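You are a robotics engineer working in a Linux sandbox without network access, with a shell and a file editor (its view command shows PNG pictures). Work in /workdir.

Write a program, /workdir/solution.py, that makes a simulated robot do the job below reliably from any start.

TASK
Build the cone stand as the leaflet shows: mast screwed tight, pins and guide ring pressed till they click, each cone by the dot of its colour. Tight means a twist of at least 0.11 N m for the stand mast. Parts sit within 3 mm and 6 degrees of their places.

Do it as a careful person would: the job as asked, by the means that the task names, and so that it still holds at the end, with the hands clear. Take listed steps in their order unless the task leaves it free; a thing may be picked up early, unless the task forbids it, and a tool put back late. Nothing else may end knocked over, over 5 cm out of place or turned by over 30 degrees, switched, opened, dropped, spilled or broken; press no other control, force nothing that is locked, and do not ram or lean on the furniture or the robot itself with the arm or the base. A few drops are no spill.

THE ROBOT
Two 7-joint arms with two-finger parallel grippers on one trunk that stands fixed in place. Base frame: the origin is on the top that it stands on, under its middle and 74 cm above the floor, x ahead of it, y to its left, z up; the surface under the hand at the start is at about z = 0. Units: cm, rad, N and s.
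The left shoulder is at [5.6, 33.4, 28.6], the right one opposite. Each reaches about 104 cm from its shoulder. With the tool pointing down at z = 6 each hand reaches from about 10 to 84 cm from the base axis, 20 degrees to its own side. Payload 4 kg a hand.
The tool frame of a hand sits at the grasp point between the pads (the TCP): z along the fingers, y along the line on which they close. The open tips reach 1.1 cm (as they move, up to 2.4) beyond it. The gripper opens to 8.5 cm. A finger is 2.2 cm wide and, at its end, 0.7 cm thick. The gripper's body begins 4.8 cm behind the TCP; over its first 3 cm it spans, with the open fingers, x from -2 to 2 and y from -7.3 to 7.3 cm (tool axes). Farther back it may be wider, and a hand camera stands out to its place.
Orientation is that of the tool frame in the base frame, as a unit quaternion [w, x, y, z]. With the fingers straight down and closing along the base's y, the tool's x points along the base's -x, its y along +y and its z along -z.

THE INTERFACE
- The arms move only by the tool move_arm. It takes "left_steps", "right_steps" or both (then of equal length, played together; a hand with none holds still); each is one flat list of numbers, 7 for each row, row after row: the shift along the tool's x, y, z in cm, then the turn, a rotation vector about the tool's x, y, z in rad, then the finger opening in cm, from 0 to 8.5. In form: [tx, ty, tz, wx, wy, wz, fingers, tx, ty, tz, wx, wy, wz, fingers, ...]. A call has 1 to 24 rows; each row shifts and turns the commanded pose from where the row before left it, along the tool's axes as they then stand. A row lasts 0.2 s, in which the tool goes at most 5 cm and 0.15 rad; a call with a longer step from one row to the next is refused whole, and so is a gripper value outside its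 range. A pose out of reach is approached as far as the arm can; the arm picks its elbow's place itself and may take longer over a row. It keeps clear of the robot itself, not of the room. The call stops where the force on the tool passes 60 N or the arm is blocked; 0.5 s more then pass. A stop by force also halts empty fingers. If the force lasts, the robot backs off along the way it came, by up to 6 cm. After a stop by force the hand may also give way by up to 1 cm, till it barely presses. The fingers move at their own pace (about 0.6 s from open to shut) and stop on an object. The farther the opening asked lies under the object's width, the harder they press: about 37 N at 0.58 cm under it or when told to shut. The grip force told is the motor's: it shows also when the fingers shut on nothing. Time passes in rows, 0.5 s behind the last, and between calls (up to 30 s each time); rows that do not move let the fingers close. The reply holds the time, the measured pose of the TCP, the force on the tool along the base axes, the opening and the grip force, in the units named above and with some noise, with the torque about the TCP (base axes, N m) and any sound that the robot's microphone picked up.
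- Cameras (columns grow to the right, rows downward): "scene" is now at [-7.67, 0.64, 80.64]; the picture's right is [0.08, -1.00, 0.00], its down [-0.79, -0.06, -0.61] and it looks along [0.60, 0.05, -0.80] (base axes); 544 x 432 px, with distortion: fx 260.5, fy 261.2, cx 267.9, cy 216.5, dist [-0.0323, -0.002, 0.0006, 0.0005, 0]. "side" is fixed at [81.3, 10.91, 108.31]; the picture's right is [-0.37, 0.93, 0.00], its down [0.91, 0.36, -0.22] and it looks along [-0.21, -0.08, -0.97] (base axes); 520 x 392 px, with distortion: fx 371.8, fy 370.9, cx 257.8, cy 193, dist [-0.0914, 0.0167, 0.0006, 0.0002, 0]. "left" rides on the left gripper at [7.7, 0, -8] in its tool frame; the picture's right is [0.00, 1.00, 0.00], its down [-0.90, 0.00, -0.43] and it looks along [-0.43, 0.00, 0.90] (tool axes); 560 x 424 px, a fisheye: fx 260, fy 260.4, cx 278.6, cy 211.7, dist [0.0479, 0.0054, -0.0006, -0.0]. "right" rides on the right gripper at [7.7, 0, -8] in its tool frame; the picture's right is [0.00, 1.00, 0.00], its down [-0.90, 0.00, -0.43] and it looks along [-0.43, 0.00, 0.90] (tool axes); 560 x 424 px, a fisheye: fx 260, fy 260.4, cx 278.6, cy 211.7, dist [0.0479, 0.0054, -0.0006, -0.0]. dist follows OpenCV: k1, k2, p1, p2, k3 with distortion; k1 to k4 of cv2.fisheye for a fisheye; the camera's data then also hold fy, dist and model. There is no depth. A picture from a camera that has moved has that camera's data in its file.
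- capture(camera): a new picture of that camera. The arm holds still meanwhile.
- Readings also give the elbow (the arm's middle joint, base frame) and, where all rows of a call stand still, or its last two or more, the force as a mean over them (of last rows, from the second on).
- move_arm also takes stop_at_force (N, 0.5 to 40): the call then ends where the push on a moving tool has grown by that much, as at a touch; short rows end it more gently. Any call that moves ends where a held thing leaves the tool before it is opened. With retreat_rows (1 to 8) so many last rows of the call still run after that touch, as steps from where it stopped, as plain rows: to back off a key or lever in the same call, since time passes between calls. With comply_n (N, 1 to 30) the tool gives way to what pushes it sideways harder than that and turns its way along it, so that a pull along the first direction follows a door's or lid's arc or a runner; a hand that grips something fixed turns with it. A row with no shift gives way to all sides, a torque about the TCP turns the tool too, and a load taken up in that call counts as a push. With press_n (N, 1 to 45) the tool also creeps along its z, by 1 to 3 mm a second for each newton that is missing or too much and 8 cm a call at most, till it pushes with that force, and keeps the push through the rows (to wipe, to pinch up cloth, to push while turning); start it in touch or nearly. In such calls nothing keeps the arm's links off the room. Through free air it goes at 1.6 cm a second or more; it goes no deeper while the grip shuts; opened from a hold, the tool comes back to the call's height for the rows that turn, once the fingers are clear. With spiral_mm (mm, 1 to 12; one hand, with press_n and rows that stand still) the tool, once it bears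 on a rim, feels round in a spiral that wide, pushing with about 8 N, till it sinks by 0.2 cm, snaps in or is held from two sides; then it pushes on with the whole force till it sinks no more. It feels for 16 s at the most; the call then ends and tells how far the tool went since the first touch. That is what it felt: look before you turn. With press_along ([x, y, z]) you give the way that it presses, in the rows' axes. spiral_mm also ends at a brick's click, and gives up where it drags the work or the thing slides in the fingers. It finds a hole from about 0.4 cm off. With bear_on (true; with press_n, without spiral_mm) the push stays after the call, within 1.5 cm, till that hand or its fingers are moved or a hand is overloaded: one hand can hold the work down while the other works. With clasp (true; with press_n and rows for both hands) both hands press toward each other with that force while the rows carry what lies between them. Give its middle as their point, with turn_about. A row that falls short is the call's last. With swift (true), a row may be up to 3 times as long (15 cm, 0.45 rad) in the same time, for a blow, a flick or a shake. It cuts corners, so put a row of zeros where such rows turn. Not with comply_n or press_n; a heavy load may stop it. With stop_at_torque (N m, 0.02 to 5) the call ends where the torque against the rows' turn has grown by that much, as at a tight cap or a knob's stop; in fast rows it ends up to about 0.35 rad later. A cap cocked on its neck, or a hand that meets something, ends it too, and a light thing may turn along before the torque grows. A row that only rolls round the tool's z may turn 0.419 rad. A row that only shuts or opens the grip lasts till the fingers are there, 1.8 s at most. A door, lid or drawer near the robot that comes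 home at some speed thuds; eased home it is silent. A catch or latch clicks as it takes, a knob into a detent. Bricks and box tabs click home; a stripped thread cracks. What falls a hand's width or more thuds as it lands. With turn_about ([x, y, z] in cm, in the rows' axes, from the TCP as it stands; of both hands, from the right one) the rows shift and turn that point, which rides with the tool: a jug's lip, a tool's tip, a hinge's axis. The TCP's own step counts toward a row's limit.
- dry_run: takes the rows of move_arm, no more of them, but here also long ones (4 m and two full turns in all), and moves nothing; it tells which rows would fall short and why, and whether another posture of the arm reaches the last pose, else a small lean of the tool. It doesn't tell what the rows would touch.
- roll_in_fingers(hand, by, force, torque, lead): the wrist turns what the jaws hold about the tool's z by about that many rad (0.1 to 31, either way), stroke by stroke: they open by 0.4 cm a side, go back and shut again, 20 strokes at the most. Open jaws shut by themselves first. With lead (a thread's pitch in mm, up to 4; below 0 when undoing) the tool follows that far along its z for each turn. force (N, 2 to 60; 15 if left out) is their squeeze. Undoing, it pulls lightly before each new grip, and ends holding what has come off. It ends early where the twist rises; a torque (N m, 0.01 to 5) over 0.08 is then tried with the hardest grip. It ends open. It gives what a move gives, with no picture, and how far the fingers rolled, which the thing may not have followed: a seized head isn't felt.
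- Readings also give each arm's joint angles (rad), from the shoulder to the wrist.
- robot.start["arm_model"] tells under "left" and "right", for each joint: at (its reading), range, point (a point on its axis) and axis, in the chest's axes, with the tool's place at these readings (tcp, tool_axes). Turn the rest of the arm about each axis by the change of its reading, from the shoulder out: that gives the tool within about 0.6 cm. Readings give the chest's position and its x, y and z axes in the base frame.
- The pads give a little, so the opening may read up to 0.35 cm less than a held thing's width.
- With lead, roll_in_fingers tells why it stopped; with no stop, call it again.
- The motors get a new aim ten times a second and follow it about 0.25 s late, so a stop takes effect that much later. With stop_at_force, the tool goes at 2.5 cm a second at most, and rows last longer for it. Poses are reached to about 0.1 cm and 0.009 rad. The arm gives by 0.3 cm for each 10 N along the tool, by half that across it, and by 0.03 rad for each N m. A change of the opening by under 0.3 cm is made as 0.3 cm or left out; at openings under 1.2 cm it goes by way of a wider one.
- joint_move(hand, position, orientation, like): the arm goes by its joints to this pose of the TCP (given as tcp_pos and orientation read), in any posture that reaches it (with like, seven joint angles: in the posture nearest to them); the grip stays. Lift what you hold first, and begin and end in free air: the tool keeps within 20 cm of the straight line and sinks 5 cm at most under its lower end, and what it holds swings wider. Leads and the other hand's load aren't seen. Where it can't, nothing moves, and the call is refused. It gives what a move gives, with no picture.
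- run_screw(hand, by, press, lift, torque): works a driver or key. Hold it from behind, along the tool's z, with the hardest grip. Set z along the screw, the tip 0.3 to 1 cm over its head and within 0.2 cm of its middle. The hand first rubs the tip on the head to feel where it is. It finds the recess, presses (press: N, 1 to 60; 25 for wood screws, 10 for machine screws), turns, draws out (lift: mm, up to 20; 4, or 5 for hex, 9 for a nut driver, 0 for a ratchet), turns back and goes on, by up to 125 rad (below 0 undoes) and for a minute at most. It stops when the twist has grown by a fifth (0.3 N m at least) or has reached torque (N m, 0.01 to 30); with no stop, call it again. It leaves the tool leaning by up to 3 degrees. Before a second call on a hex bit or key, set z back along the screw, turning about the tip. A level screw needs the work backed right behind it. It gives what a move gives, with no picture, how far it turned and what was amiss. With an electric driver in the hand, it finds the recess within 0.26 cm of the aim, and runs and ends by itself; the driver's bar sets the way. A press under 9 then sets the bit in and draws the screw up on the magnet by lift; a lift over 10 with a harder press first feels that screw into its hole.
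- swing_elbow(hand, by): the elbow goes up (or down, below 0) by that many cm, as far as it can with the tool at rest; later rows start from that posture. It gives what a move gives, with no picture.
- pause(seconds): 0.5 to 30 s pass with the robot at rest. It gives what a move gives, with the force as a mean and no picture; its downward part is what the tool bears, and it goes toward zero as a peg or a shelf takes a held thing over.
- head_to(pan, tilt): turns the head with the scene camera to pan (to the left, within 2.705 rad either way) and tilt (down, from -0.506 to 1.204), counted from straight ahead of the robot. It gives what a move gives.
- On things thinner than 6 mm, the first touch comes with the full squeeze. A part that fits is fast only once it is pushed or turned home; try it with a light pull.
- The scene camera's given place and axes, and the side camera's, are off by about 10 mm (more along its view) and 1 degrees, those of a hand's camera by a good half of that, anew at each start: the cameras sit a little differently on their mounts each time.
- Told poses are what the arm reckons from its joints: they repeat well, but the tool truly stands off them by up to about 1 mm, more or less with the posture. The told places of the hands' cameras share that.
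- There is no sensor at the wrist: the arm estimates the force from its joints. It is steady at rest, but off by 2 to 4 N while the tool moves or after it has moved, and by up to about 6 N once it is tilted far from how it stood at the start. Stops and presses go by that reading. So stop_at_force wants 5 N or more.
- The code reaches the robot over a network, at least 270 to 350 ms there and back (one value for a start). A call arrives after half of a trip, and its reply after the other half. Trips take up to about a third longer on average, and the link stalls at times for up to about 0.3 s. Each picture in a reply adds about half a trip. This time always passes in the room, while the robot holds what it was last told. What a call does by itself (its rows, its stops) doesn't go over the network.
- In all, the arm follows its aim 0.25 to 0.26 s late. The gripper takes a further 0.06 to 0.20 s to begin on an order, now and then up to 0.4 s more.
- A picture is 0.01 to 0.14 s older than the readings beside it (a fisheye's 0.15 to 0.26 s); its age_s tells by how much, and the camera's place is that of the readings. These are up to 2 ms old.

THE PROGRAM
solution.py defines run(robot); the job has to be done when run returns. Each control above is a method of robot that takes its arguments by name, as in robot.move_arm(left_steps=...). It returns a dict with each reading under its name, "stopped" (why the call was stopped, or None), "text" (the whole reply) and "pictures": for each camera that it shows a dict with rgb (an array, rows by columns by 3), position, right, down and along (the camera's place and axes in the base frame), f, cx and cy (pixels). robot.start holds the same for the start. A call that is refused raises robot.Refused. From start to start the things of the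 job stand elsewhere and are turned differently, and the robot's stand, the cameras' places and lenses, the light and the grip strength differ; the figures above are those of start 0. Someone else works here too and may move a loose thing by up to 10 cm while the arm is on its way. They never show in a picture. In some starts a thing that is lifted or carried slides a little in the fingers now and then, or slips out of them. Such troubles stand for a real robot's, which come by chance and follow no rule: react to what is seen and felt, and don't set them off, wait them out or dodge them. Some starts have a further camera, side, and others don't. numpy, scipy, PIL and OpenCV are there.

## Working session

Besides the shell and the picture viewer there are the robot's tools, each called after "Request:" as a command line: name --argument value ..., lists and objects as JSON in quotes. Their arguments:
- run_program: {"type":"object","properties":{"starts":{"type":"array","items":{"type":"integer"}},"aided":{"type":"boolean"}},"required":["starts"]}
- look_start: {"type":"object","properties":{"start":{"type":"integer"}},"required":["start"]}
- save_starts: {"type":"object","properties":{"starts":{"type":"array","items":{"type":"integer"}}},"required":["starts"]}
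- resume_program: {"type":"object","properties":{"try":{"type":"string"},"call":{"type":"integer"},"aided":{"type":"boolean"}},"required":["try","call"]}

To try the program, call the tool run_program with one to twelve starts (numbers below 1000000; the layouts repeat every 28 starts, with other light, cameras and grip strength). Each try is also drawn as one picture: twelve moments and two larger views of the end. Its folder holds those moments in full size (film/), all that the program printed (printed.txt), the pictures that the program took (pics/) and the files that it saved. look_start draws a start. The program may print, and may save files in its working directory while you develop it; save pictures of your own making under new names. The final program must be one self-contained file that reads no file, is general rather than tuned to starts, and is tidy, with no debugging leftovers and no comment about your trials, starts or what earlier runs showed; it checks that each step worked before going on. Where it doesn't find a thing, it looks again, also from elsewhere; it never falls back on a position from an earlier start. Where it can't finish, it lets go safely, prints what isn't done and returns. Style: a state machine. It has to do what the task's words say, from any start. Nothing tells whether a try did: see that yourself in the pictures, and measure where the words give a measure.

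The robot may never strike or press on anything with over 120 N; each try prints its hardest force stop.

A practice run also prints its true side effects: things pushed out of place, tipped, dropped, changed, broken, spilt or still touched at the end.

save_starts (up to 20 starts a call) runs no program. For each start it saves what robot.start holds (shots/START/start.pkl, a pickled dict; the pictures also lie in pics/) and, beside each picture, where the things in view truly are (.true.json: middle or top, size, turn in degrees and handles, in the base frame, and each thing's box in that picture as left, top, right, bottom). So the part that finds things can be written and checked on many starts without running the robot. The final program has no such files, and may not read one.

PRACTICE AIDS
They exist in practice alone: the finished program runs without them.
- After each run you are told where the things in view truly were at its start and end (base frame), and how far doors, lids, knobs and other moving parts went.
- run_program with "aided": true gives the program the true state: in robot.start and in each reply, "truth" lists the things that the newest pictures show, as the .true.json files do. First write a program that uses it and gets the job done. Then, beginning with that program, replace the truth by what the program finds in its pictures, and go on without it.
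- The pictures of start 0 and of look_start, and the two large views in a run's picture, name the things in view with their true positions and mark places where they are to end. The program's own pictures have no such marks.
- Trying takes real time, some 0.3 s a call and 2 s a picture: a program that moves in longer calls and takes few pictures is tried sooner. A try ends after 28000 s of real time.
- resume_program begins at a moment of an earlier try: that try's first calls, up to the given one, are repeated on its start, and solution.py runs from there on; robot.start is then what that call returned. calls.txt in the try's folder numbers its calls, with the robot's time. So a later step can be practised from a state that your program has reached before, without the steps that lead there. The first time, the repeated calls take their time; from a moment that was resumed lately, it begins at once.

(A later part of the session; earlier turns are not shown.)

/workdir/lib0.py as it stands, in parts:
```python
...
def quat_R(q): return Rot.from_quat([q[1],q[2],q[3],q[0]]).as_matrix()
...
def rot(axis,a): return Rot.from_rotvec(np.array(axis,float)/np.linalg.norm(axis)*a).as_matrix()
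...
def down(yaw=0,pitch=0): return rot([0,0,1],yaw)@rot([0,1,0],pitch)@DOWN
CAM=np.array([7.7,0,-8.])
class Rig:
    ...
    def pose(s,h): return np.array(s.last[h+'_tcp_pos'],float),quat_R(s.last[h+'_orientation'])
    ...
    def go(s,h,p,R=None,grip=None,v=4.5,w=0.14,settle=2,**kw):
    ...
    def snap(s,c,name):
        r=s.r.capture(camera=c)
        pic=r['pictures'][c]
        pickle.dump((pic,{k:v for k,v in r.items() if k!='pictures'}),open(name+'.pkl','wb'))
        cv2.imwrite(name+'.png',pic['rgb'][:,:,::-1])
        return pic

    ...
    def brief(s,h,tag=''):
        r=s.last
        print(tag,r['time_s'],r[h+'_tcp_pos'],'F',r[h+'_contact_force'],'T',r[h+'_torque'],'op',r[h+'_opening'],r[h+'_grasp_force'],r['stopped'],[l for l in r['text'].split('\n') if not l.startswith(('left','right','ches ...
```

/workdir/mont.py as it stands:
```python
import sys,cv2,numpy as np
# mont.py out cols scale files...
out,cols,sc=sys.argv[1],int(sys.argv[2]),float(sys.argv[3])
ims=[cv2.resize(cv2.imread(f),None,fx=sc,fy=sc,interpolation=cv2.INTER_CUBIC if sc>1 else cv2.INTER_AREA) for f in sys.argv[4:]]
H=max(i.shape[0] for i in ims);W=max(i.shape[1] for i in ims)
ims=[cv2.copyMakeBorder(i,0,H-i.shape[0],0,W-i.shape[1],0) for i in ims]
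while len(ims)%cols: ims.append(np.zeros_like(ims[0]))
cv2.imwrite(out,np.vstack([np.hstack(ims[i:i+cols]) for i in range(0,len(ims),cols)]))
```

Request:
run_program --starts '[0]'

```text
start 0: the program ran to its end; ended at 106 s after 56 calls; force stops 0; side effects: none; picture: runs/004_start0/film.png
truly, at the start (base frame, cm): cone stand base middle [60.1, 3.2, 1.7], turned 160.0 degrees; cone holder middle [60.1, -38.5, 2.6], turned 1.0 degrees; red rayon cone middle [49.3, -23.4, 5.5], turned 1.0 degrees; cone holder middle [63.2, -32.6, 2.6], turned -176.0 degrees; yellow rayon cone middle [49.6, -39.0, 5.5], turned 1.0 degrees; cone holder middle [55.1, -30.0, 2.6], turned 36.0 degrees; green rayon cone middle [49.2, -15.6, 5.5], turned 1.0 degrees; cone holder middle [58.5, -16.9, 2.6], turned 168.0 degrees; blue rayon cone middle [44.8, -30.7, 5.5], turned -144.0 degrees; spool pin middle [56.5, 42.5, 5.2], turned 0.0 degrees; spool pin middle [52.3, 42.5, 5.2], turned 0.0 degrees; spool pin middle [48.1, 42.5, 5.2], turned 0.0 degrees; spool pin middle [43.9, 42.5, 5.2], turned 0.0 degrees; stand mast middle [62.6, 31.1, 2.1], turned -180.0 degrees; guide ring middle [50.0, 27.5, 1.8], turned 0.0 degrees; stand parts tray middle [53.5, 32.0, 1.0], turned 90.0 degrees
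truly, at the end (base frame, cm): cone stand base middle [60.1, 3.2, 1.7], turned 160.0 degrees; cone holder middle [60.1, -38.5, 2.6], turned 1.0 degrees; red rayon cone middle [49.3, -23.4, 5.5], turned 1.0 degrees; cone holder middle [63.2, -32.6, 2.6], turned -176.0 degrees; yellow rayon cone middle [49.6, -39.0, 5.5], turned 1.0 degrees; cone holder middle [55.1, -30.0, 2.6], turned 36.0 degrees; green rayon cone middle [49.2, -15.6, 5.5], turned 1.0 degrees; cone holder middle [58.5, -16.9, 2.6], turned 168.0 degrees; blue rayon cone middle [44.8, -30.7, 5.5], turned -144.0 degrees; spool pin middle [56.5, 42.5, 5.2], turned 0.0 degrees; spool pin middle [52.3, 42.5, 5.2], turned 0.0 degrees; spool pin middle [48.1, 42.5, 5.2], turned 0.0 degrees; spool pin middle [43.9, 42.5, 5.2], turned 23.0 degrees; stand mast middle [62.6, 31.1, 2.1], turned -180.0 degrees; guide ring middle [50.0, 27.5, 1.8], turned 0.0 degrees; stand parts tray middle [53.5, 32.0, 1.0], turned 90.0 degrees
 73.5 [50.01, 1.6, 25.1] F [2.4, 3.3, 1.0] T [-0.15, 0.03, 0.3] op 8.52 0.0 None []
time_s: 73.5
left_tcp_pos: [44.93, 29.97, 30.02]
left_orientation: [-0.002, -0.001, 1.0, 0.002]
left_contact_force: [0.3, -0.7, 0.7]
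left_mean force: [0.27, -0.68, 0.78]
left_torque: [0.31, -0.11, -0.16]
left_opening: 8.52
left_grasp_force: 0.0
left_joint angles: [-0.742, 0.45, -1.21, 1.613, 0.429, 1.382, 2.621]
left_elbow: [18.51, 45.69, 66.69]
right_tcp_pos: [50.01, 1.6, 25.1]
right_orientation: [-0.459, 0.541, 0.539, 0.455]
right_contact_force: [2.4, 3.3, 1.0]
right_mean force: [2.02, 3.59, 0.93]
right_torque: [-0.15, 0.03, 0.3]
right_opening: 8.52
right_grasp_force: 0.0
right_joint angles: [-0.506, 1.096, -0.998, 1.855, -1.068, 0.646, 2.447]
right_elbow: [38.1, -51.71, 48.29]
right joints allow a turn about the tool's z of: [5.585, -2.618]
chest position: [-0.01, 0.0, 28.57]
chest axes: [[1.0, 0.0, 0.0], [0.0, 1.0, 0.0], [0.0, 0.0, 1.0]]
head pan, tilt: [0.077, 0.92]
pin grip 81.6 [43.96, 42.49, 8.49] F [-0.1, 0.4, 1.1] T [-0.09, -0.03, -0.01] op 0.8 36.7 None []
pin up 84.4 [43.82, 42.55, 15.01] F [0.2, -1.4, 0.4] T [0.16, 0.01, -0.2] op 0.8 36.4 None []
pin back 102.5 [43.82, 42.48, 8.58] F [-0.2, -1.5, 1.5] T [0.39, -0.04, -0.04] op 0.8 36.6 None []
```

```bash
cd /workdir; d=runs/004_start0; python3 mont.py v.png 2 1.5 $d/pin_pre.png $d/pin_up.png $d/pin_show0.png $d/pin_show1.png;  python3 mont.py v2.png 5 0.6 $d/cal_left_?.png $d/cal_right_?.png
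```

```text
(no output)
```

View /workdir/v.png

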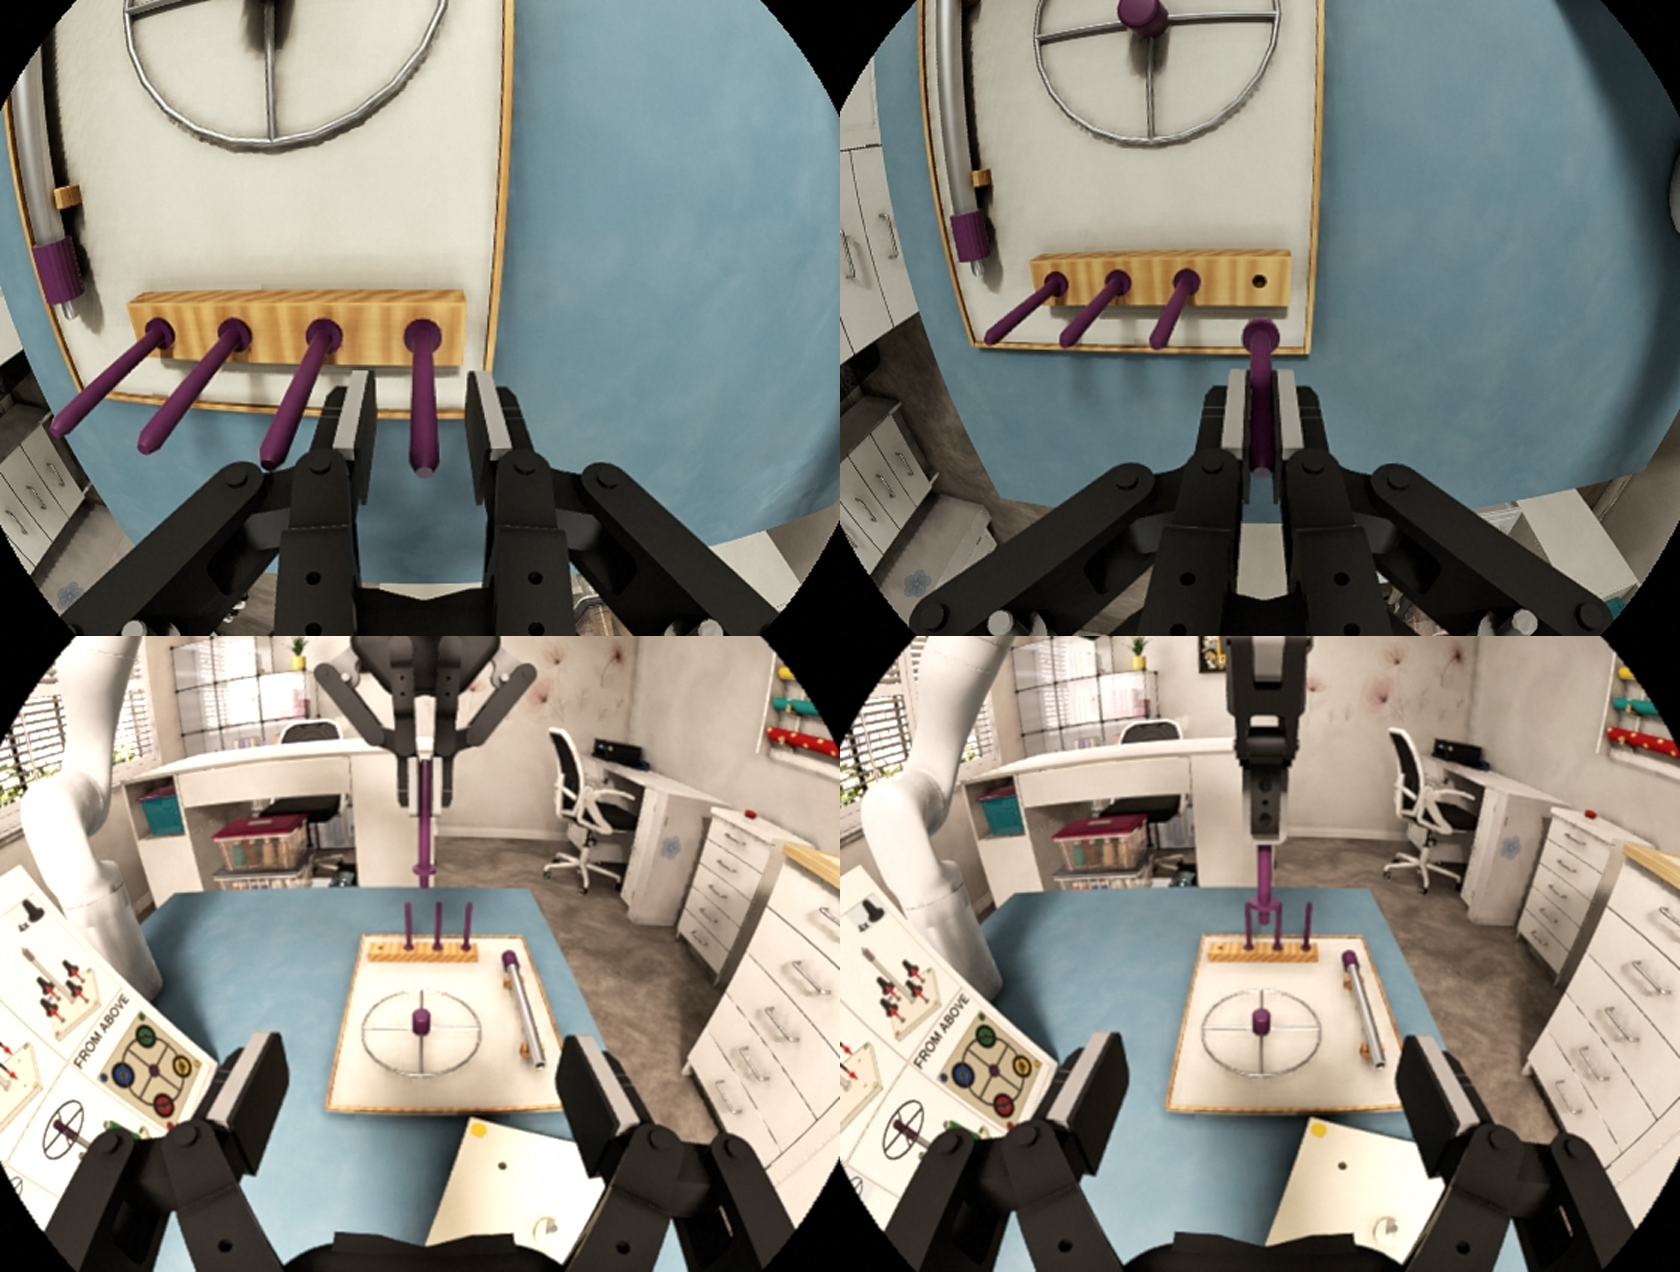

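View /workdir/v2.png

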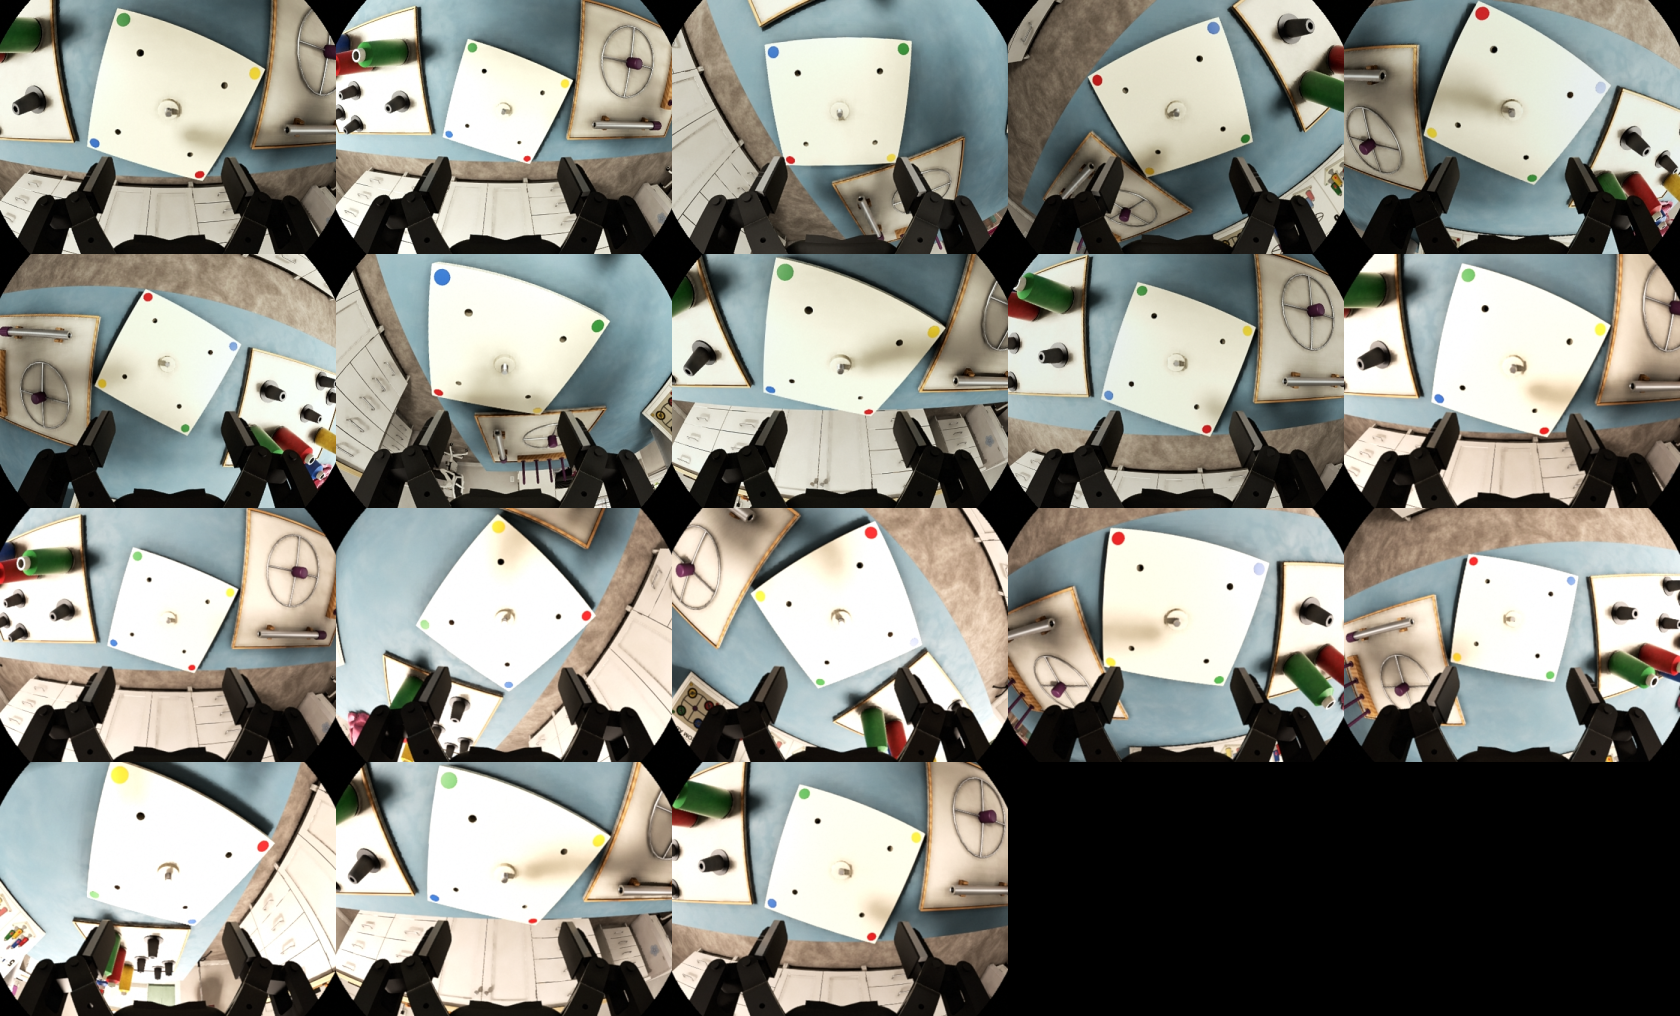

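```bash
cd /workdir; cat > vis0.py <<'E'
import numpy as np, cv2, pickle
from scipy.spatial.transform import Rotation as Rot
from scipy.optimize import least_squares
from lib0 import *
class View:
    def __init__(s,pic,corr=np.zeros(6)):
        s.rgb=pic['rgb']; s.pic=pic
        A=np.array([pic['right'],pic['down'],pic['along']],float).T
        U,_,V=np.linalg.svd(A); s.R0=U@V; s.p0=np.array(pic['position'],float)
        s.f=np.array([pic['f'],pic['fy']]); s.c=np.array([pic['cx'],pic['cy']]); s.k=np.array(pic['dist'],float); s.fish=pic['model']=='fisheye'
        s.set(corr)
    def set(s,corr):
        s.R=s.R0@Rot.from_rotvec(corr[3:6]).as_matrix(); s.p=s.p0+s.R0@corr[:3]; return s
    def project(s,P):
        Q=(np.asarray(P,float)-s.p)@s.R
        if s.fish:
            r=np.hypot(Q[...,0],Q[...,1])+1e-12; t=np.arctan2(r,Q[...,2]); t2=t*t; k=s.k
            d=t*(1+t2*(k[0]+t2*(k[1]+t2*(k[2]+t2*k[3]))))
            return Q[...,:2]*(d/r)[...,None]*s.f+s.c
        x=Q[...,0]/Q[...,2];y=Q[...,1]/Q[...,2];r2=x*x+y*y;k=s.k
        g=1+r2*(k[0]+r2*(k[1]+r2*k[4]))
        return np.stack([x*g+2*k[2]*x*y+k[3]*(r2+2*x*x),y*g+k[2]*(r2+2*y*y)+2*k[3]*x*y],-1)*s.f+s.c
    def ray(s,uv):
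        m=(np.asarray(uv,float)-s.c)/s.f; d=np.linalg.norm(m,axis=-1)+1e-12; t=d.copy(); k=s.k
        for _ in range(8):
            t2=t*t; t=d/(1+t2*(k[0]+t2*(k[1]+t2*(k[2]+t2*k[3]))))
        Q=np.concatenate([m*(np.sin(t)/d)[...,None],np.cos(t)[...,None]],-1)
        return Q@s.R.T
    def onz(s,uv,z):
        r=s.ray(uv); return s.p+r*((z-s.p[2])/r[...,2])[...,None]
    def sample(s,P):
        uv=s.project(P).astype(np.float32)
        return cv2.remap(s.rgb,uv[...,0],uv[...,1],cv2.INTER_CUBIC)
    def plane(s,o,ex,ey,nx,ny,step):
        a=(np.arange(nx)-(nx-1)/2)*step;b=(np.arange(ny)-(ny-1)/2)*step
        return s.sample(np.array(o)+a[None,:,None]*np.array(ex)+b[:,None,None]*np.array(ey))
def load(f,corr=np.zeros(6)):
    pic,r=pickle.load(open(f,'rb')); v=View(pic,corr); v.r=r; return v
E
cat > t1.py <<'E'
from vis0 import *
ims=[]
for h in ('left','right'):
  for i in range(9):
    v=load(f'runs/004_start0/cal_{h}_{i}.pkl')
    p=np.array(v.r[h+'_tcp_pos']);R=quat_R(v.r[h+'_orientation'])
    print(h,i,(R.T@(v.p-p)).round(2),(R.T@v.R)[:,2].round(4),(R.T@v.R)[:,0].round(4),v.pic['age_s'])
    a=np.radians(160)
    ims.append(v.plane([60.1,3.2,1.8],[np.cos(a),np.sin(a),0],[np.sin(a),-np.cos(a),0],220,220,0.1))
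cv2.imwrite('v.png',np.vstack([np.hstack(ims[i:i+6]) for i in (0,6,12)])[:,:,::-1])
E
python3 t1.py
```

```text
Traceback (most recent call last):
  File "/workdir/t1.py", line 6, in <module>
    p=np.array(v.r[h+'_tcp_pos']);R=quat_R(v.r[h+'_orientation'])
               ~~~^^^^^^^^^^^^^^
KeyError: 'left_tcp_pos'
```

View /workdir/v.png

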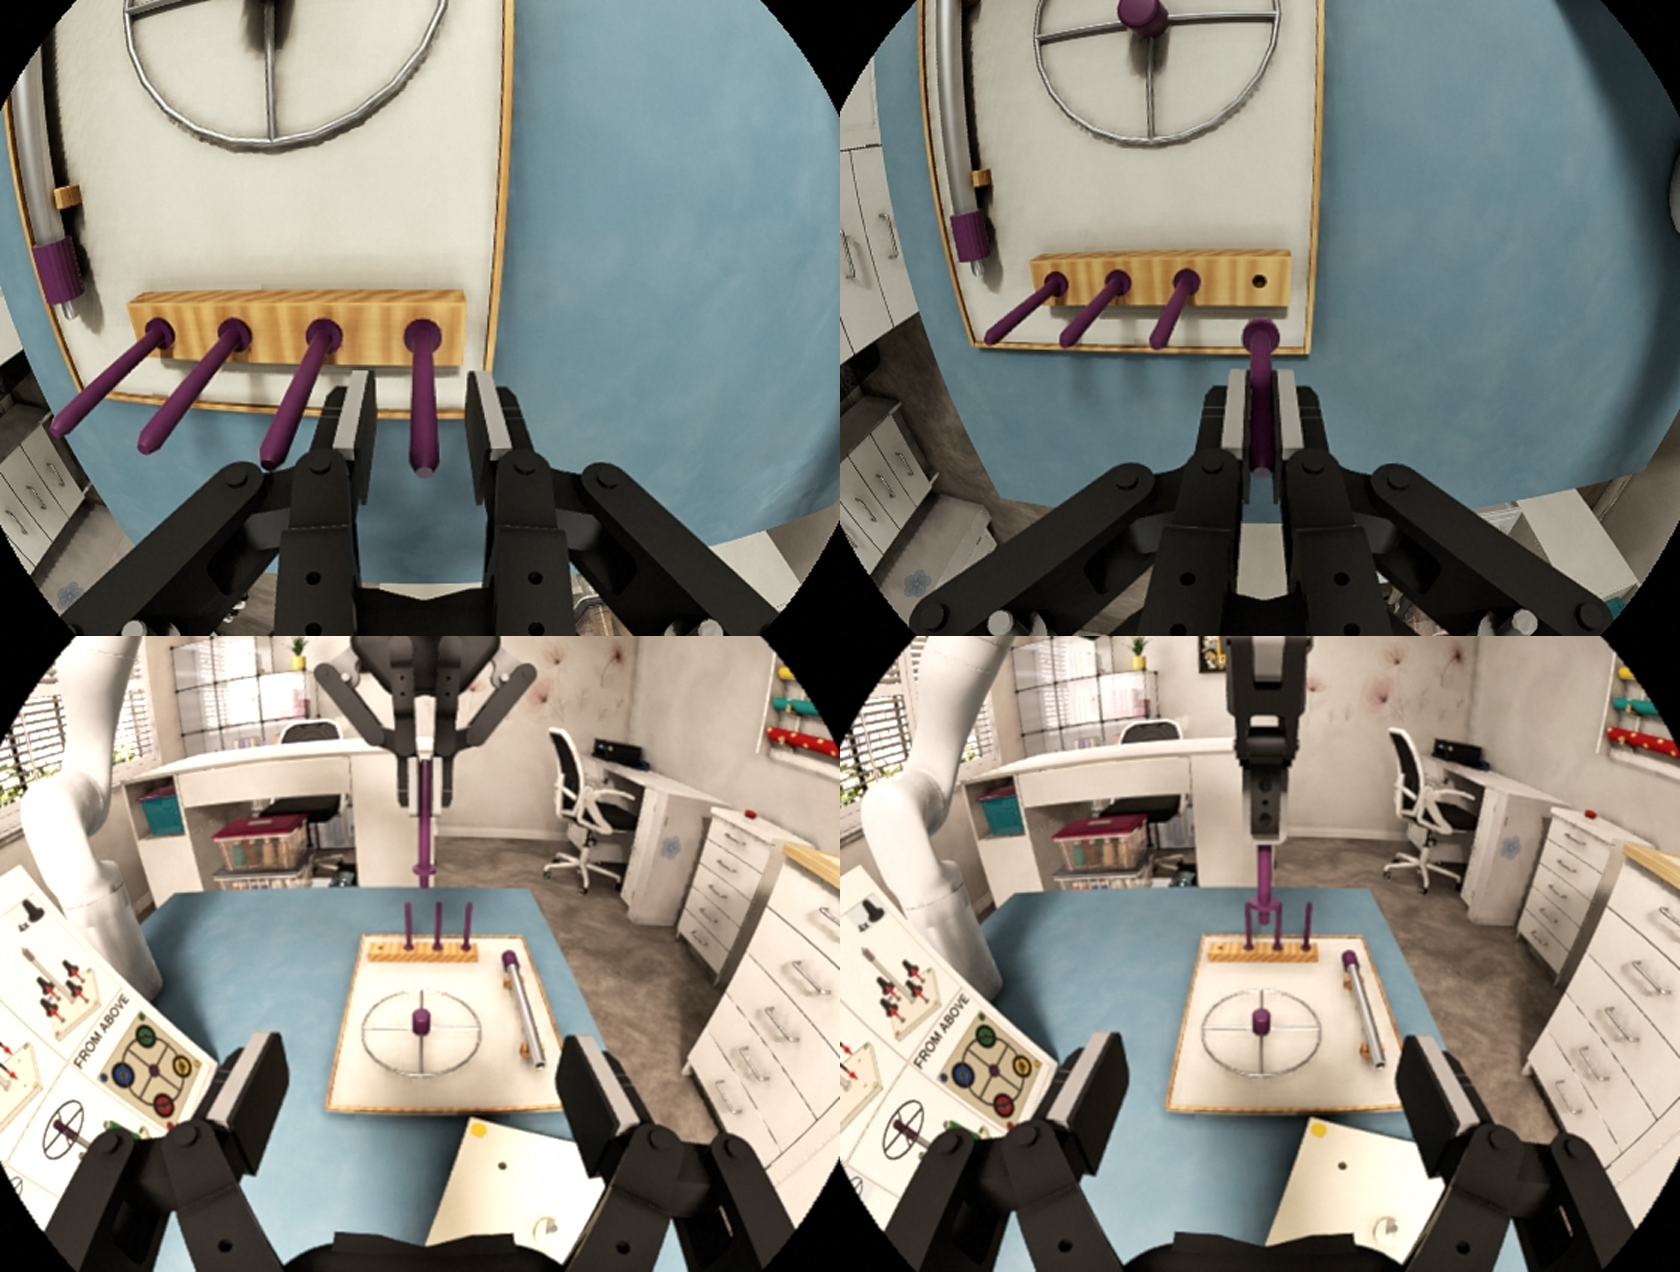

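```bash
cd /workdir; python3 - <<'E'
s=open('lib0.py').read()
s=s.replace("{k:v for k,v in r.items() if k!='pictures'}","{k:v for k,v in s.last.items() if k!='pictures'}")
open('lib0.py','w').write(s)
E
cat > t1.py <<'E'
from vis0 import *
ims=[]
print(load('runs/004_start0/cal_left_0.pkl').r)
for h in ('left','right'):
  for i in range(9):
    v=load(f'runs/004_start0/cal_{h}_{i}.pkl')
    a=np.radians(160)
    ims.append(v.plane([60.1,3.2,1.8],[np.cos(a),np.sin(a),0],[np.sin(a),-np.cos(a),0],220,220,0.1))
cv2.imwrite('v.png',np.vstack([np.hstack(ims[i:i+6]) for i in (0,6,12)])[:,:,::-1])
E
rm v.png; python3 t1.py
```

```text
{'stopped': None, 'text': 'taken', 'taken': ''}
```

View /workdir/v.png

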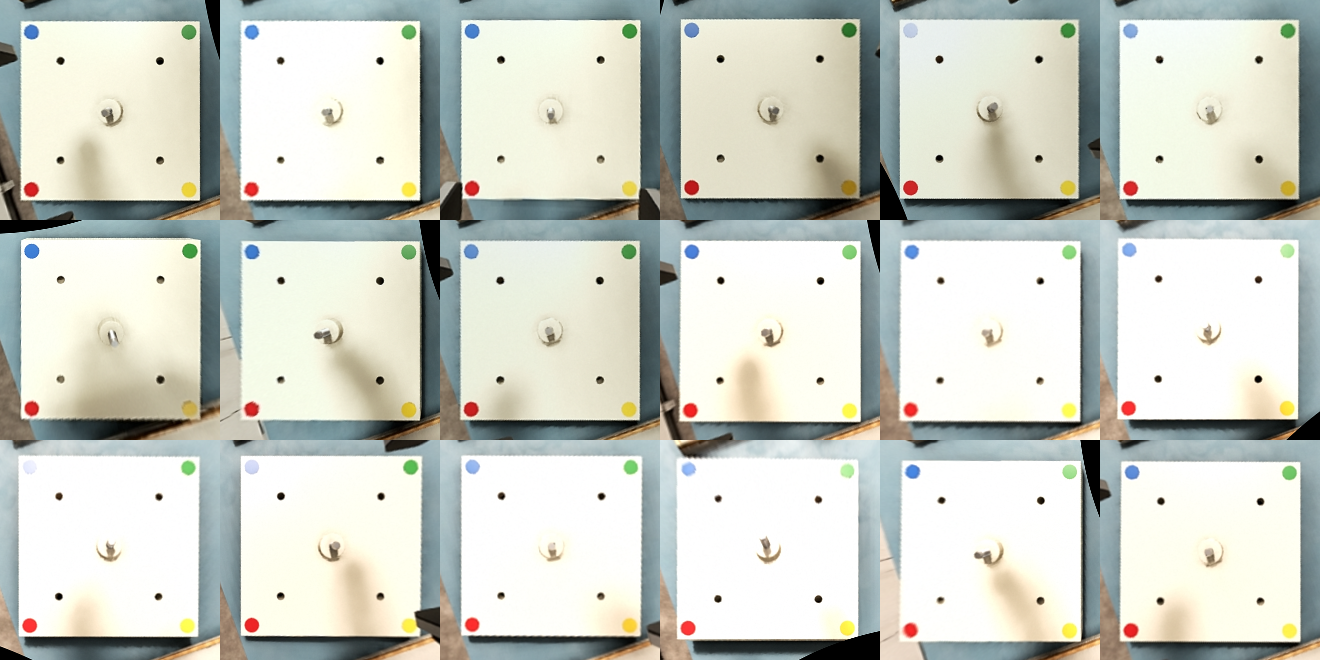

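```bash
cd /workdir; cat > t2.py <<'E'
from vis0 import *
import scipy.ndimage as ndi
def disc(v,c,r,win=0.5):
    # centre of a disc darker than its surround, by radial edges
    c=np.array(c,float)
    for it in range(3):
        a=np.linspace(0,2*np.pi,32,endpoint=False); w=win if it==0 else 0.25
        rr=np.linspace(max(r-w,0.02),r+w,41)
        d=np.stack([np.cos(a),np.sin(a),0*a],1)
        S=v.sample(c+d[:,None]*rr[None,:,None]).astype(float).min(-1)
        G=ndi.gaussian_filter1d(S,2,axis=1,order=1,mode='nearest')
        k=G[:,1:-1].argmax(1)+1; i=np.arange(32)
        y0,y1,y2=G[i,k-1],G[i,k],G[i,k+1]
        e=rr[k]+np.clip((y0-y2)/(2*(y0-2*y1+y2)-1e-9),-1,1)*(rr[1]-rr[0])
        A=np.c_[d[:,:2],np.ones(32)]; W=np.ones(32)
        for _ in range(5):
            x=np.linalg.lstsq(A*W[:,None],e*W,rcond=None)[0]; res=e-A@x; W=1/np.sqrt(1+(res/0.03)**2)
        c[:2]+=x[:2]
    return c,x[2],np.median(abs(res))
def pts(x,hh,dd):
    a=x[2];R=np.array([[np.cos(a),-np.sin(a)],[np.sin(a),np.cos(a)]])
    q=np.array([[1,1],[-1,1],[-1,-1],[1,-1]])
    P=np.vstack([q*hh,q*dd])@R.T+x[:2]
    return np.c_[P,np.full(8,x[3])]
if __name__=='__main__':
  for h in ('left','right'):
    obs=[]
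    x0=np.array([60.1,3.2,np.radians(160),1.8])
    for i in range(9):
        v=load(f'runs/004_start0/cal_{h}_{i}.pkl'); P=pts(x0,5,7.9)
        m=[disc(v,P[k],0.38 if k<4 else 0.75) for k in range(8)]
        if i==0: print([(round(a[1],3),round(a[2],3)) for a in m])
        obs.append((v,v.project(np.array([a[0] for a in m])),np.array([a[2]<0.03 for a in m])))
    def f(x,idx):
        P=pts(x[:4],x[4],x[5]); return np.concatenate([((obs[i][0].set(x[6:]).project(P)-obs[i][1])*obs[i][2][:,None]).ravel() for i in idx])
    for idx in (range(9),[0,2,3,4],[0,1,2],[0,4,7]):
        r=least_squares(f,np.r_[x0,5,7.9,np.zeros(6)],args=(idx,),loss='soft_l1',f_scale=0.3)
        print(h,list(idx),r.x[:6].round(3),np.degrees(r.x[2]).round(2),r.x[6:9].round(3),np.degrees(r.x[9:]).round(2),'rms',np.sqrt((r.fun**2).mean()).round(2))
        if len(idx)==9:
            print((r.fun.reshape(9,8,2).mean(1)).round(2).tolist(), r.fun.reshape(9,8,2).std(1).round(2).tolist())
            np.save(f'corr0_{h}.npy',r.x[6:])
E
python3 t2.py
```

```text
[(np.float64(0.392), np.float64(0.006)), (np.float64(0.387), np.float64(0.014)), (np.float64(0.373), np.float64(0.009)), (np.float64(0.392), np.float64(0.007)), (np.float64(0.744), np.float64(0.005)), (np.float64(0.735), np.float64(0.012)), (np.float64(0.732), np.float64(0.019)), (np.float64(0.751), np.float64(0.01))]
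left [0, 1, 2, 3, 4, 5, 6, 7, 8] [60.109  3.191  2.8    1.818  4.984  7.88 ] 160.45 [-0.12  -0.001 -0.031] [-0.06  0.16 -0.44] rms 0.21
[[-0.08, -0.06], [-0.09, 0.0], [-0.13, 0.05], [-0.37, -0.16], [-0.01, 0.12], [0.17, 0.12], [0.18, -0.15], [0.07, 0.2], [0.27, -0.13]] [[0.12, 0.15], [0.13, 0.1], [0.08, 0.13], [0.1, 0.15], [0.1, 0.13], [0.11, 0.04], [0.19, 0.18], [0.16, 0.22], [0.14, 0.13]]
left [0, 2, 3, 4] [60.112  3.192  2.772 -0.323  4.995  7.901] 158.8 [ 0.058 -0.893  1.852] [ 0.01 -0.59  1.04] rms 0.13
left [0, 1, 2] [60.268  3.362  2.808 39.879  4.965  7.849] 160.88 [  0.05   16.564 -34.223] [-0.03  0.22 -0.88] rms 0.1
left [0, 4, 7] [60.085  3.208  2.801  1.762  9.49  15.015] 160.51 [ -0.246   1.833 -16.299] [-0.03  0.19 -0.49] rms 0.15
[(np.float64(0.378), np.float64(0.007)), (np.float64(0.362), np.float64(0.015)), (np.float64(0.35), np.float64(0.013)), (np.float64(0.378), np.float64(0.006)), (np.float64(0.732), np.float64(0.004)), (np.float64(0.724), np.float64(0.012)), (np.float64(0.717), np.float64(0.018)), (np.float64(0.737), np.float64(0.01))]
right [0, 1, 2, 3, 4, 5, 6, 7, 8] [60.007  3.087  2.802  1.698  4.983  7.881] 160.56 [-0.157 -0.074  0.117] [ 0.14 -0.06 -0.81] rms 0.24
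[[-0.11, -0.15], [0.16, -0.0], [0.18, -0.04], [-0.11, -0.13], [0.11, 0.09], [-0.0, -0.03], [-0.05, 0.05], [0.18, 0.09], [-0.65, 0.13]] [[0.23, 0.15], [0.11, 0.15], [0.15, 0.08], [0.09, 0.12], [0.1, 0.15], [0.11, 0.12], [0.13, 0.09], [0.19, 0.31], [0.1, 0.12]]
right [0, 2, 3, 4] [60.01   3.088  2.809  1.801  4.923  7.79 ] 160.95 [-0.176 -0.04   0.252] [ 0.18  0.05 -1.17] rms 0.17
right [0, 1, 2] [60.057  2.922  2.821 47.772  4.944  7.825] 161.62 [ -0.373  19.772 -41.305] [ 0.16  0.27 -1.79] rms 0.12
right [0, 4, 7] [60.01   3.091  2.803  1.78   3.944  6.238] 160.6 [-0.123 -0.429  3.786] [ 0.14 -0.07 -0.86] rms 0.2
```

```bash
cd /workdir; cat lib0.py > solution.py; cat >> solution.py <<'E'
def run(robot):
    g=Rig(robot); pi=np.pi
    # right camera watches from the side
    g.go('right',[45,-15,30],down(-1.5))
    RS=down(-pi/2,1.4)
    C=np.array([50,-5,30.])
    g.go('right',C-RS@CAM,RS)
    h='left'
    g.go(h,[43.9,42.5,14],down(pi/2),grip=3)
    g.go(h,[43.9,42.5,8.5]); g.go(h,[43.9,42.5,8.5],grip=0,settle=4)
    g.go(h,[43.9,42.5,15],v=1.5)
    g.go(h,[50,14,31],down(pi)); g.go(h,[50,8,33],down(pi)); g.snap('right','pin_show0')
    g.go(h,[50,8,29],down(pi)); g.snap('right','pin_show1')
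    g.go(h,[50,20,30],down(pi)); g.go(h,[50,20,30],down(pi/2))
    g.go(h,[43.9,42.5,15]); g.go(h,[43.9,42.5,8.5],v=1,stop_at_force=8); g.brief(h,'pin back')
    g.go(h,g.pose(h)[0],grip=3,settle=3)
    g.go(h,[43.9,42.5,18])
    # ring
    g.go(h,[50,27.5,12],down(pi/4),grip=4.5); g.go(h,[50,27.5,3.1]); g.snap(h,'ring_pre')
    g.go(h,[50,27.5,3.1],grip=0,settle=4); g.brief(h,'ring'); g.snap(h,'ring_grip')
    g.go(h,[50,27.5,15],v=2); g.snap(h,'ring_up')
    g.go(h,[50,20,36],down(pi/4)); g.go(h,[50,10,37],rot([1,0,0],-0.7)@down(pi/4)); g.snap('right','ring_show0')
    g.go(h,[50,11,31.5],down(pi/4)); g.snap('right','ring_show1')
    g.go(h,[50,27.5,15],down(pi/4)); g.go(h,[50,27.5,3.1],v=2); g.go(h,[50,27.5,3.1],grip=4.5,settle=3); g.go(h,[50,27.5,20],grip=8.5)
    g.go('right',[45,-20,30],down(-1.5))
    # left camera watches
    g.go(h,[45,20,30],down(1.5))
    RS=down(pi/2,1.4); C=np.array([50,8,30.])
    g.go(h,C-RS@CAM,RS)
    h='right'
    g.go(h,[58.5,-16.9,18],down(-pi),grip=4.5); g.snap(h,'hold_pre0'); g.go(h,[58.5,-16.9,4.8],v=3); g.snap(h,'hold_pre')
    g.go(h,[58.5,-16.9,4.8],grip=0,settle=4); g.brief(h,'holder')
    g.go(h,[58.5,-16.9,18],v=2); g.snap(h,'hold_up')
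    g.go(h,[50,-12,31],down(-pi/2)); g.go(h,[50,-5,31],down(-pi/2)); g.snap('left','hold_show0')
    g.go(h,[50,-6,34],rot([1,0,0],0.9)@down(-pi/2)); g.snap('left','hold_show1')
    g.go(h,[52,-15,30],down(-pi/2))
    g.go(h,[58.5,-16.9,18],down(-pi)); g.go(h,[58.5,-16.9,4.8],v=2); g.go(h,[58.5,-16.9,4.8],grip=4.5,settle=3); g.go(h,[58.5,-16.9,20])
    g.go(h,[49.2,-15.6,18],down(-pi/2),grip=6.5); g.go(h,[49.2,-15.6,9],v=3); g.snap(h,'cone_pre')
    g.go(h,[49.2,-15.6,9],grip=0,settle=4); g.brief(h,'cone')
    g.go(h,[49.2,-15.6,25],v=2); g.snap(h,'cone_up')
    g.go(h,[50,-10,34]); g.snap('left','cone_show0')
    g.go(h,[50,-12,36],rot([1,0,0],1.1)@down(-pi/2)); g.snap('left','cone_show1')
    g.go(h,[49.2,-15.6,30],down(-pi/2)); g.go(h,[49.2,-15.6,9],v=2); g.brief(h,'cone'); g.go(h,[49.2,-15.6,9],grip=6.5,settle=3); g.go(h,[49.2,-15.6,25])
    g.go(h,[48,-25,30])
    # mast
    h='left'
    g.go(h,[50,20,30],down(pi/2)); g.go(h,[62.6,30,18],down(pi)); g.go(h,[62.6,30,14],down(1.5*pi),grip=4); g.snap(h,'mast_pre0')
    g.go(h,[62.6,30,3.0],v=3); g.snap(h,'mast_pre'); g.go(h,[62.6,30,3.0],grip=0,settle=4); g.brief(h,'mast')
    g.go(h,[62.6,30,16],v=2); g.brief(h,'mast'); g.snap(h,'mast_up')
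    g.go(h,[58,15,18],down(pi)); g.go(h,[56,8,18],down(pi/2))
    RL=rot([1,0,0],-pi/4)@down(pi/2); P=np.array([56,8,18.])
    g.go(h,P,RL); g.brief(h,'V'); g.snap(h,'mast_V')
    u=RL[:,0]; K=P+0.9*RL[:,2]+u*9.2
    print('K',K)
    h='right'
    RR=rot([1,0,0],pi/4)@down(-1.5*pi)
    g.go(h,[50,-22,32],down(-pi)); g.go(h,[50,-22,32],down(-1.5*pi),grip=5)
    g.go(h,K+u*10,RR); g.brief(h,'R pre'); g.snap(h,'ho0'); g.snap('side','ho0s')
    g.go(h,K+u*4,RR,v=2); g.brief(h,'R pre'); g.snap(h,'ho1')
    g.go(h,K,RR,v=1); g.brief(h,'R at'); g.snap(h,'ho2'); g.snap('scene','ho2s'); g.snap('left','ho2l')
    print(g.last['text'])
E
```

```text
(no output)
```

Request:
run_program --starts '[0]'

```text
start 0: the program ran to its end; ended at 188 s after 92 calls; force stops 0; side effects: cones mast is still touched; picture: runs/005_start0/film.png
truly, at the start (base frame, cm): cone stand base middle [60.1, 3.2, 1.7], turned 160.0 degrees; cone holder middle [60.1, -38.5, 2.6], turned 1.0 degrees; red rayon cone middle [49.3, -23.4, 5.5], turned 1.0 degrees; cone holder middle [63.2, -32.6, 2.6], turned -176.0 degrees; yellow rayon cone middle [49.6, -39.0, 5.5], turned 1.0 degrees; cone holder middle [55.1, -30.0, 2.6], turned 36.0 degrees; green rayon cone middle [49.2, -15.6, 5.5], turned 1.0 degrees; cone holder middle [58.5, -16.9, 2.6], turned 168.0 degrees; blue rayon cone middle [44.8, -30.7, 5.5], turned -144.0 degrees; spool pin middle [56.5, 42.5, 5.2], turned 0.0 degrees; spool pin middle [52.3, 42.5, 5.2], turned 0.0 degrees; spool pin middle [48.1, 42.5, 5.2], turned 0.0 degrees; spool pin middle [43.9, 42.5, 5.2], turned 0.0 degrees; stand mast middle [62.6, 31.1, 2.1], turned -180.0 degrees; guide ring middle [50.0, 27.5, 1.8], turned 0.0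 degrees; stand parts tray middle [53.5, 32.0, 1.0], turned 90.0 degrees
truly, at the end (base frame, cm): cone stand base middle [60.1, 3.2, 1.7], turned 160.0 degrees; cone holder middle [60.1, -38.5, 2.6], turned 1.0 degrees; red rayon cone middle [49.3, -23.4, 5.5], turned 1.0 degrees; cone holder middle [63.2, -32.6, 2.6], turned -176.0 degrees; yellow rayon cone middle [49.6, -39.0, 5.5], turned 1.0 degrees; cone holder middle [55.1, -30.0, 2.6], turned 36.0 degrees; green rayon cone middle [49.2, -15.6, 5.5], turned 1.0 degrees; cone holder middle [58.5, -16.9, 2.6], turned 167.0 degrees; blue rayon cone middle [44.8, -30.7, 5.5], turned -144.0 degrees; spool pin middle [56.5, 42.5, 5.2], turned 0.0 degrees; spool pin middle [52.3, 42.5, 5.2], turned 0.0 degrees; spool pin middle [48.1, 42.5, 5.2], turned 0.0 degrees; spool pin middle [44.0, 42.5, 5.2], turned 0.0 degrees; stand mast middle [56.0, 6.5, 18.2], turned -82.0 degrees; guide ring middle [50.0, 27.4, 1.8], turned 0.0 degrees; stand parts tray middle [53.6, 32.0, 1.0], turned 90.0 degrees
pin back 36.6 [43.89, 42.42, 8.61] F [-0.5, -0.4, 1.7] T [0.01, -0.13, -0.07] op 0.8 36.8 None []
ring 47.0 [50.0, 27.52, 3.24] F [-0.5, 0.9, 6.0] T [-0.06, -0.06, -0.03] op 2.2 36.8 None []
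holder 86.1 [58.53, -16.92, 4.8] F [-0.7, 0.5, 0.2] T [-0.24, -0.25, 0.2] op 2.28 37.1 None []
cone 119.5 [49.22, -15.59, 8.99] F [-1.2, 2.5, 0.3] T [-0.27, -0.14, 0.09] op 3.88 37.3 None []
cone 135.2 [49.17, -15.54, 8.97] F [0.1, 2.7, 0.8] T [-0.74, -0.06, 0.21] op 3.88 36.8 None []
mast 157.3 [62.61, 30.01, 2.99] F [0.8, -1.0, 0.7] T [0.23, 0.08, 0.02] op 1.56 36.6 None []
mast 160.0 [62.58, 29.91, 16.02] F [1.4, -0.9, -1.0] T [0.08, 0.32, 0.01] op 1.56 36.7 None []
V 170.3 [56.0, 7.98, 18.06] F [-1.7, 0.0, -1.8] T [-0.1, -0.11, 0.13] op 1.56 36.6 None []
K [56.          0.85822151 23.86898628]
R pre 180.6 [56.02, -6.32, 30.99] F [0.4, 2.2, 1.4] T [-0.46, -0.21, 0.02] op 5.08 0.0 None []
R pre 183.7 [55.94, -1.91, 26.69] F [1.2, 1.7, 0.0] T [-0.18, -0.11, 0.25] op 5.08 0.0 None []
R at 186.5 [55.96, 0.8, 23.81] F [1.3, 1.6, 1.6] T [-0.39, -0.07, 0.28] op 5.08 0.1 None []
time_s: 186.5
left_tcp_pos: [56.0, 7.97, 18.03]
left_orientation: [-0.27, -0.651, 0.655, -0.273]
left_contact_force: [-1.4, 0.0, -1.7]
left_mean force: [-1.44, -0.02, -1.73]
left_torque: [-0.08, -0.1, 0.11]
left_opening: 1.56
left_grasp_force: 36.3
left_joint angles: [-0.499, 0.97, -1.045, 1.593, 0.038, 0.723, 1.36]
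left_elbow: [35.79, 50.21, 52.79]
right_tcp_pos: [55.96, 0.8, 23.81]
right_orientation: [-0.27, 0.656, -0.652, -0.267]
right_contact_force: [1.3, 1.6, 1.6]
right_mean force: [1.31, 1.75, 1.41]
right_torque: [-0.39, -0.07, 0.28]
right_opening: 5.08
right_grasp_force: 0.1
right_joint angles: [0.131, 0.641, -0.169, 1.501, -0.826, 0.962, -1.346]
right_elbow: [30.9, -30.3, 62.38]
right joints allow a turn about the tool's z of: [1.745, -5.76]
chest position: [-0.01, 0.0, 28.57]
chest axes: [[1.0, 0.0, 0.0], [0.0, 1.0, 0.0], [0.0, 0.0, 1.0]]
head pan, tilt: [0.077, 0.92]
```

```bash
cd /workdir; cat > t3.py <<'E'
from vis0 import *
d='runs/005_start0/'
co={h:np.load(f'corr0_{h}.npy') for h in ('left','right')}
def prof(name,cam,hand,z0,z1,w,off=0):
    v=load(d+name+'.pkl',co[cam]); p=np.array(v.r[hand+'_tcp_pos'])
    step=0.02; ny=int((z1-z0)/step); nx=int(w/step)
    im=v.plane(p+[0,0,(z0+z1)/2+off],[1 if cam=='right' else -1,0,0],[0,0,-1],nx,ny,step).copy()
    for z in np.arange(np.ceil(z0),z1,1):
        y=int((z1-z)/step); cv2.line(im,(0,y),(nx,y),(255,0,0),1); cv2.putText(im,f'{z:.0f}',(0,y),0,0.5,(255,0,0))
    for x in range(-3,4):
        X=int(nx/2+x/step); cv2.line(im,(X,0),(X,ny),(0,160,0),1) if x else None
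    return im
ims=[prof('pin_show0','right','left',0,12,4,-8.5),prof('pin_show1','right','left',0,12,4,-8.5),prof('ring_show1','right','left',-3,9,6,-3.2),prof('hold_show0','left','right',-3,9,7,-4.8),prof('cone_show0','left','right',0,12,7,-9)]
cv2.imwrite('v.png',np.hstack(ims)[:,:,::-1])
E
python3 t3.py; d=runs/005_start0; python3 mont.py v2.png 3 1 $d/ring_show0.png $d/hold_show1.png $d/cone_show1.png $d/ring_up.png $d/hold_up.png $d/cone_up.png $d/mast_pre0.png $d/mast_up.png $d/ho2l.png $d/ho0.png $d/ho2.png $d/ho2s.png
```

```text
(no output)
```

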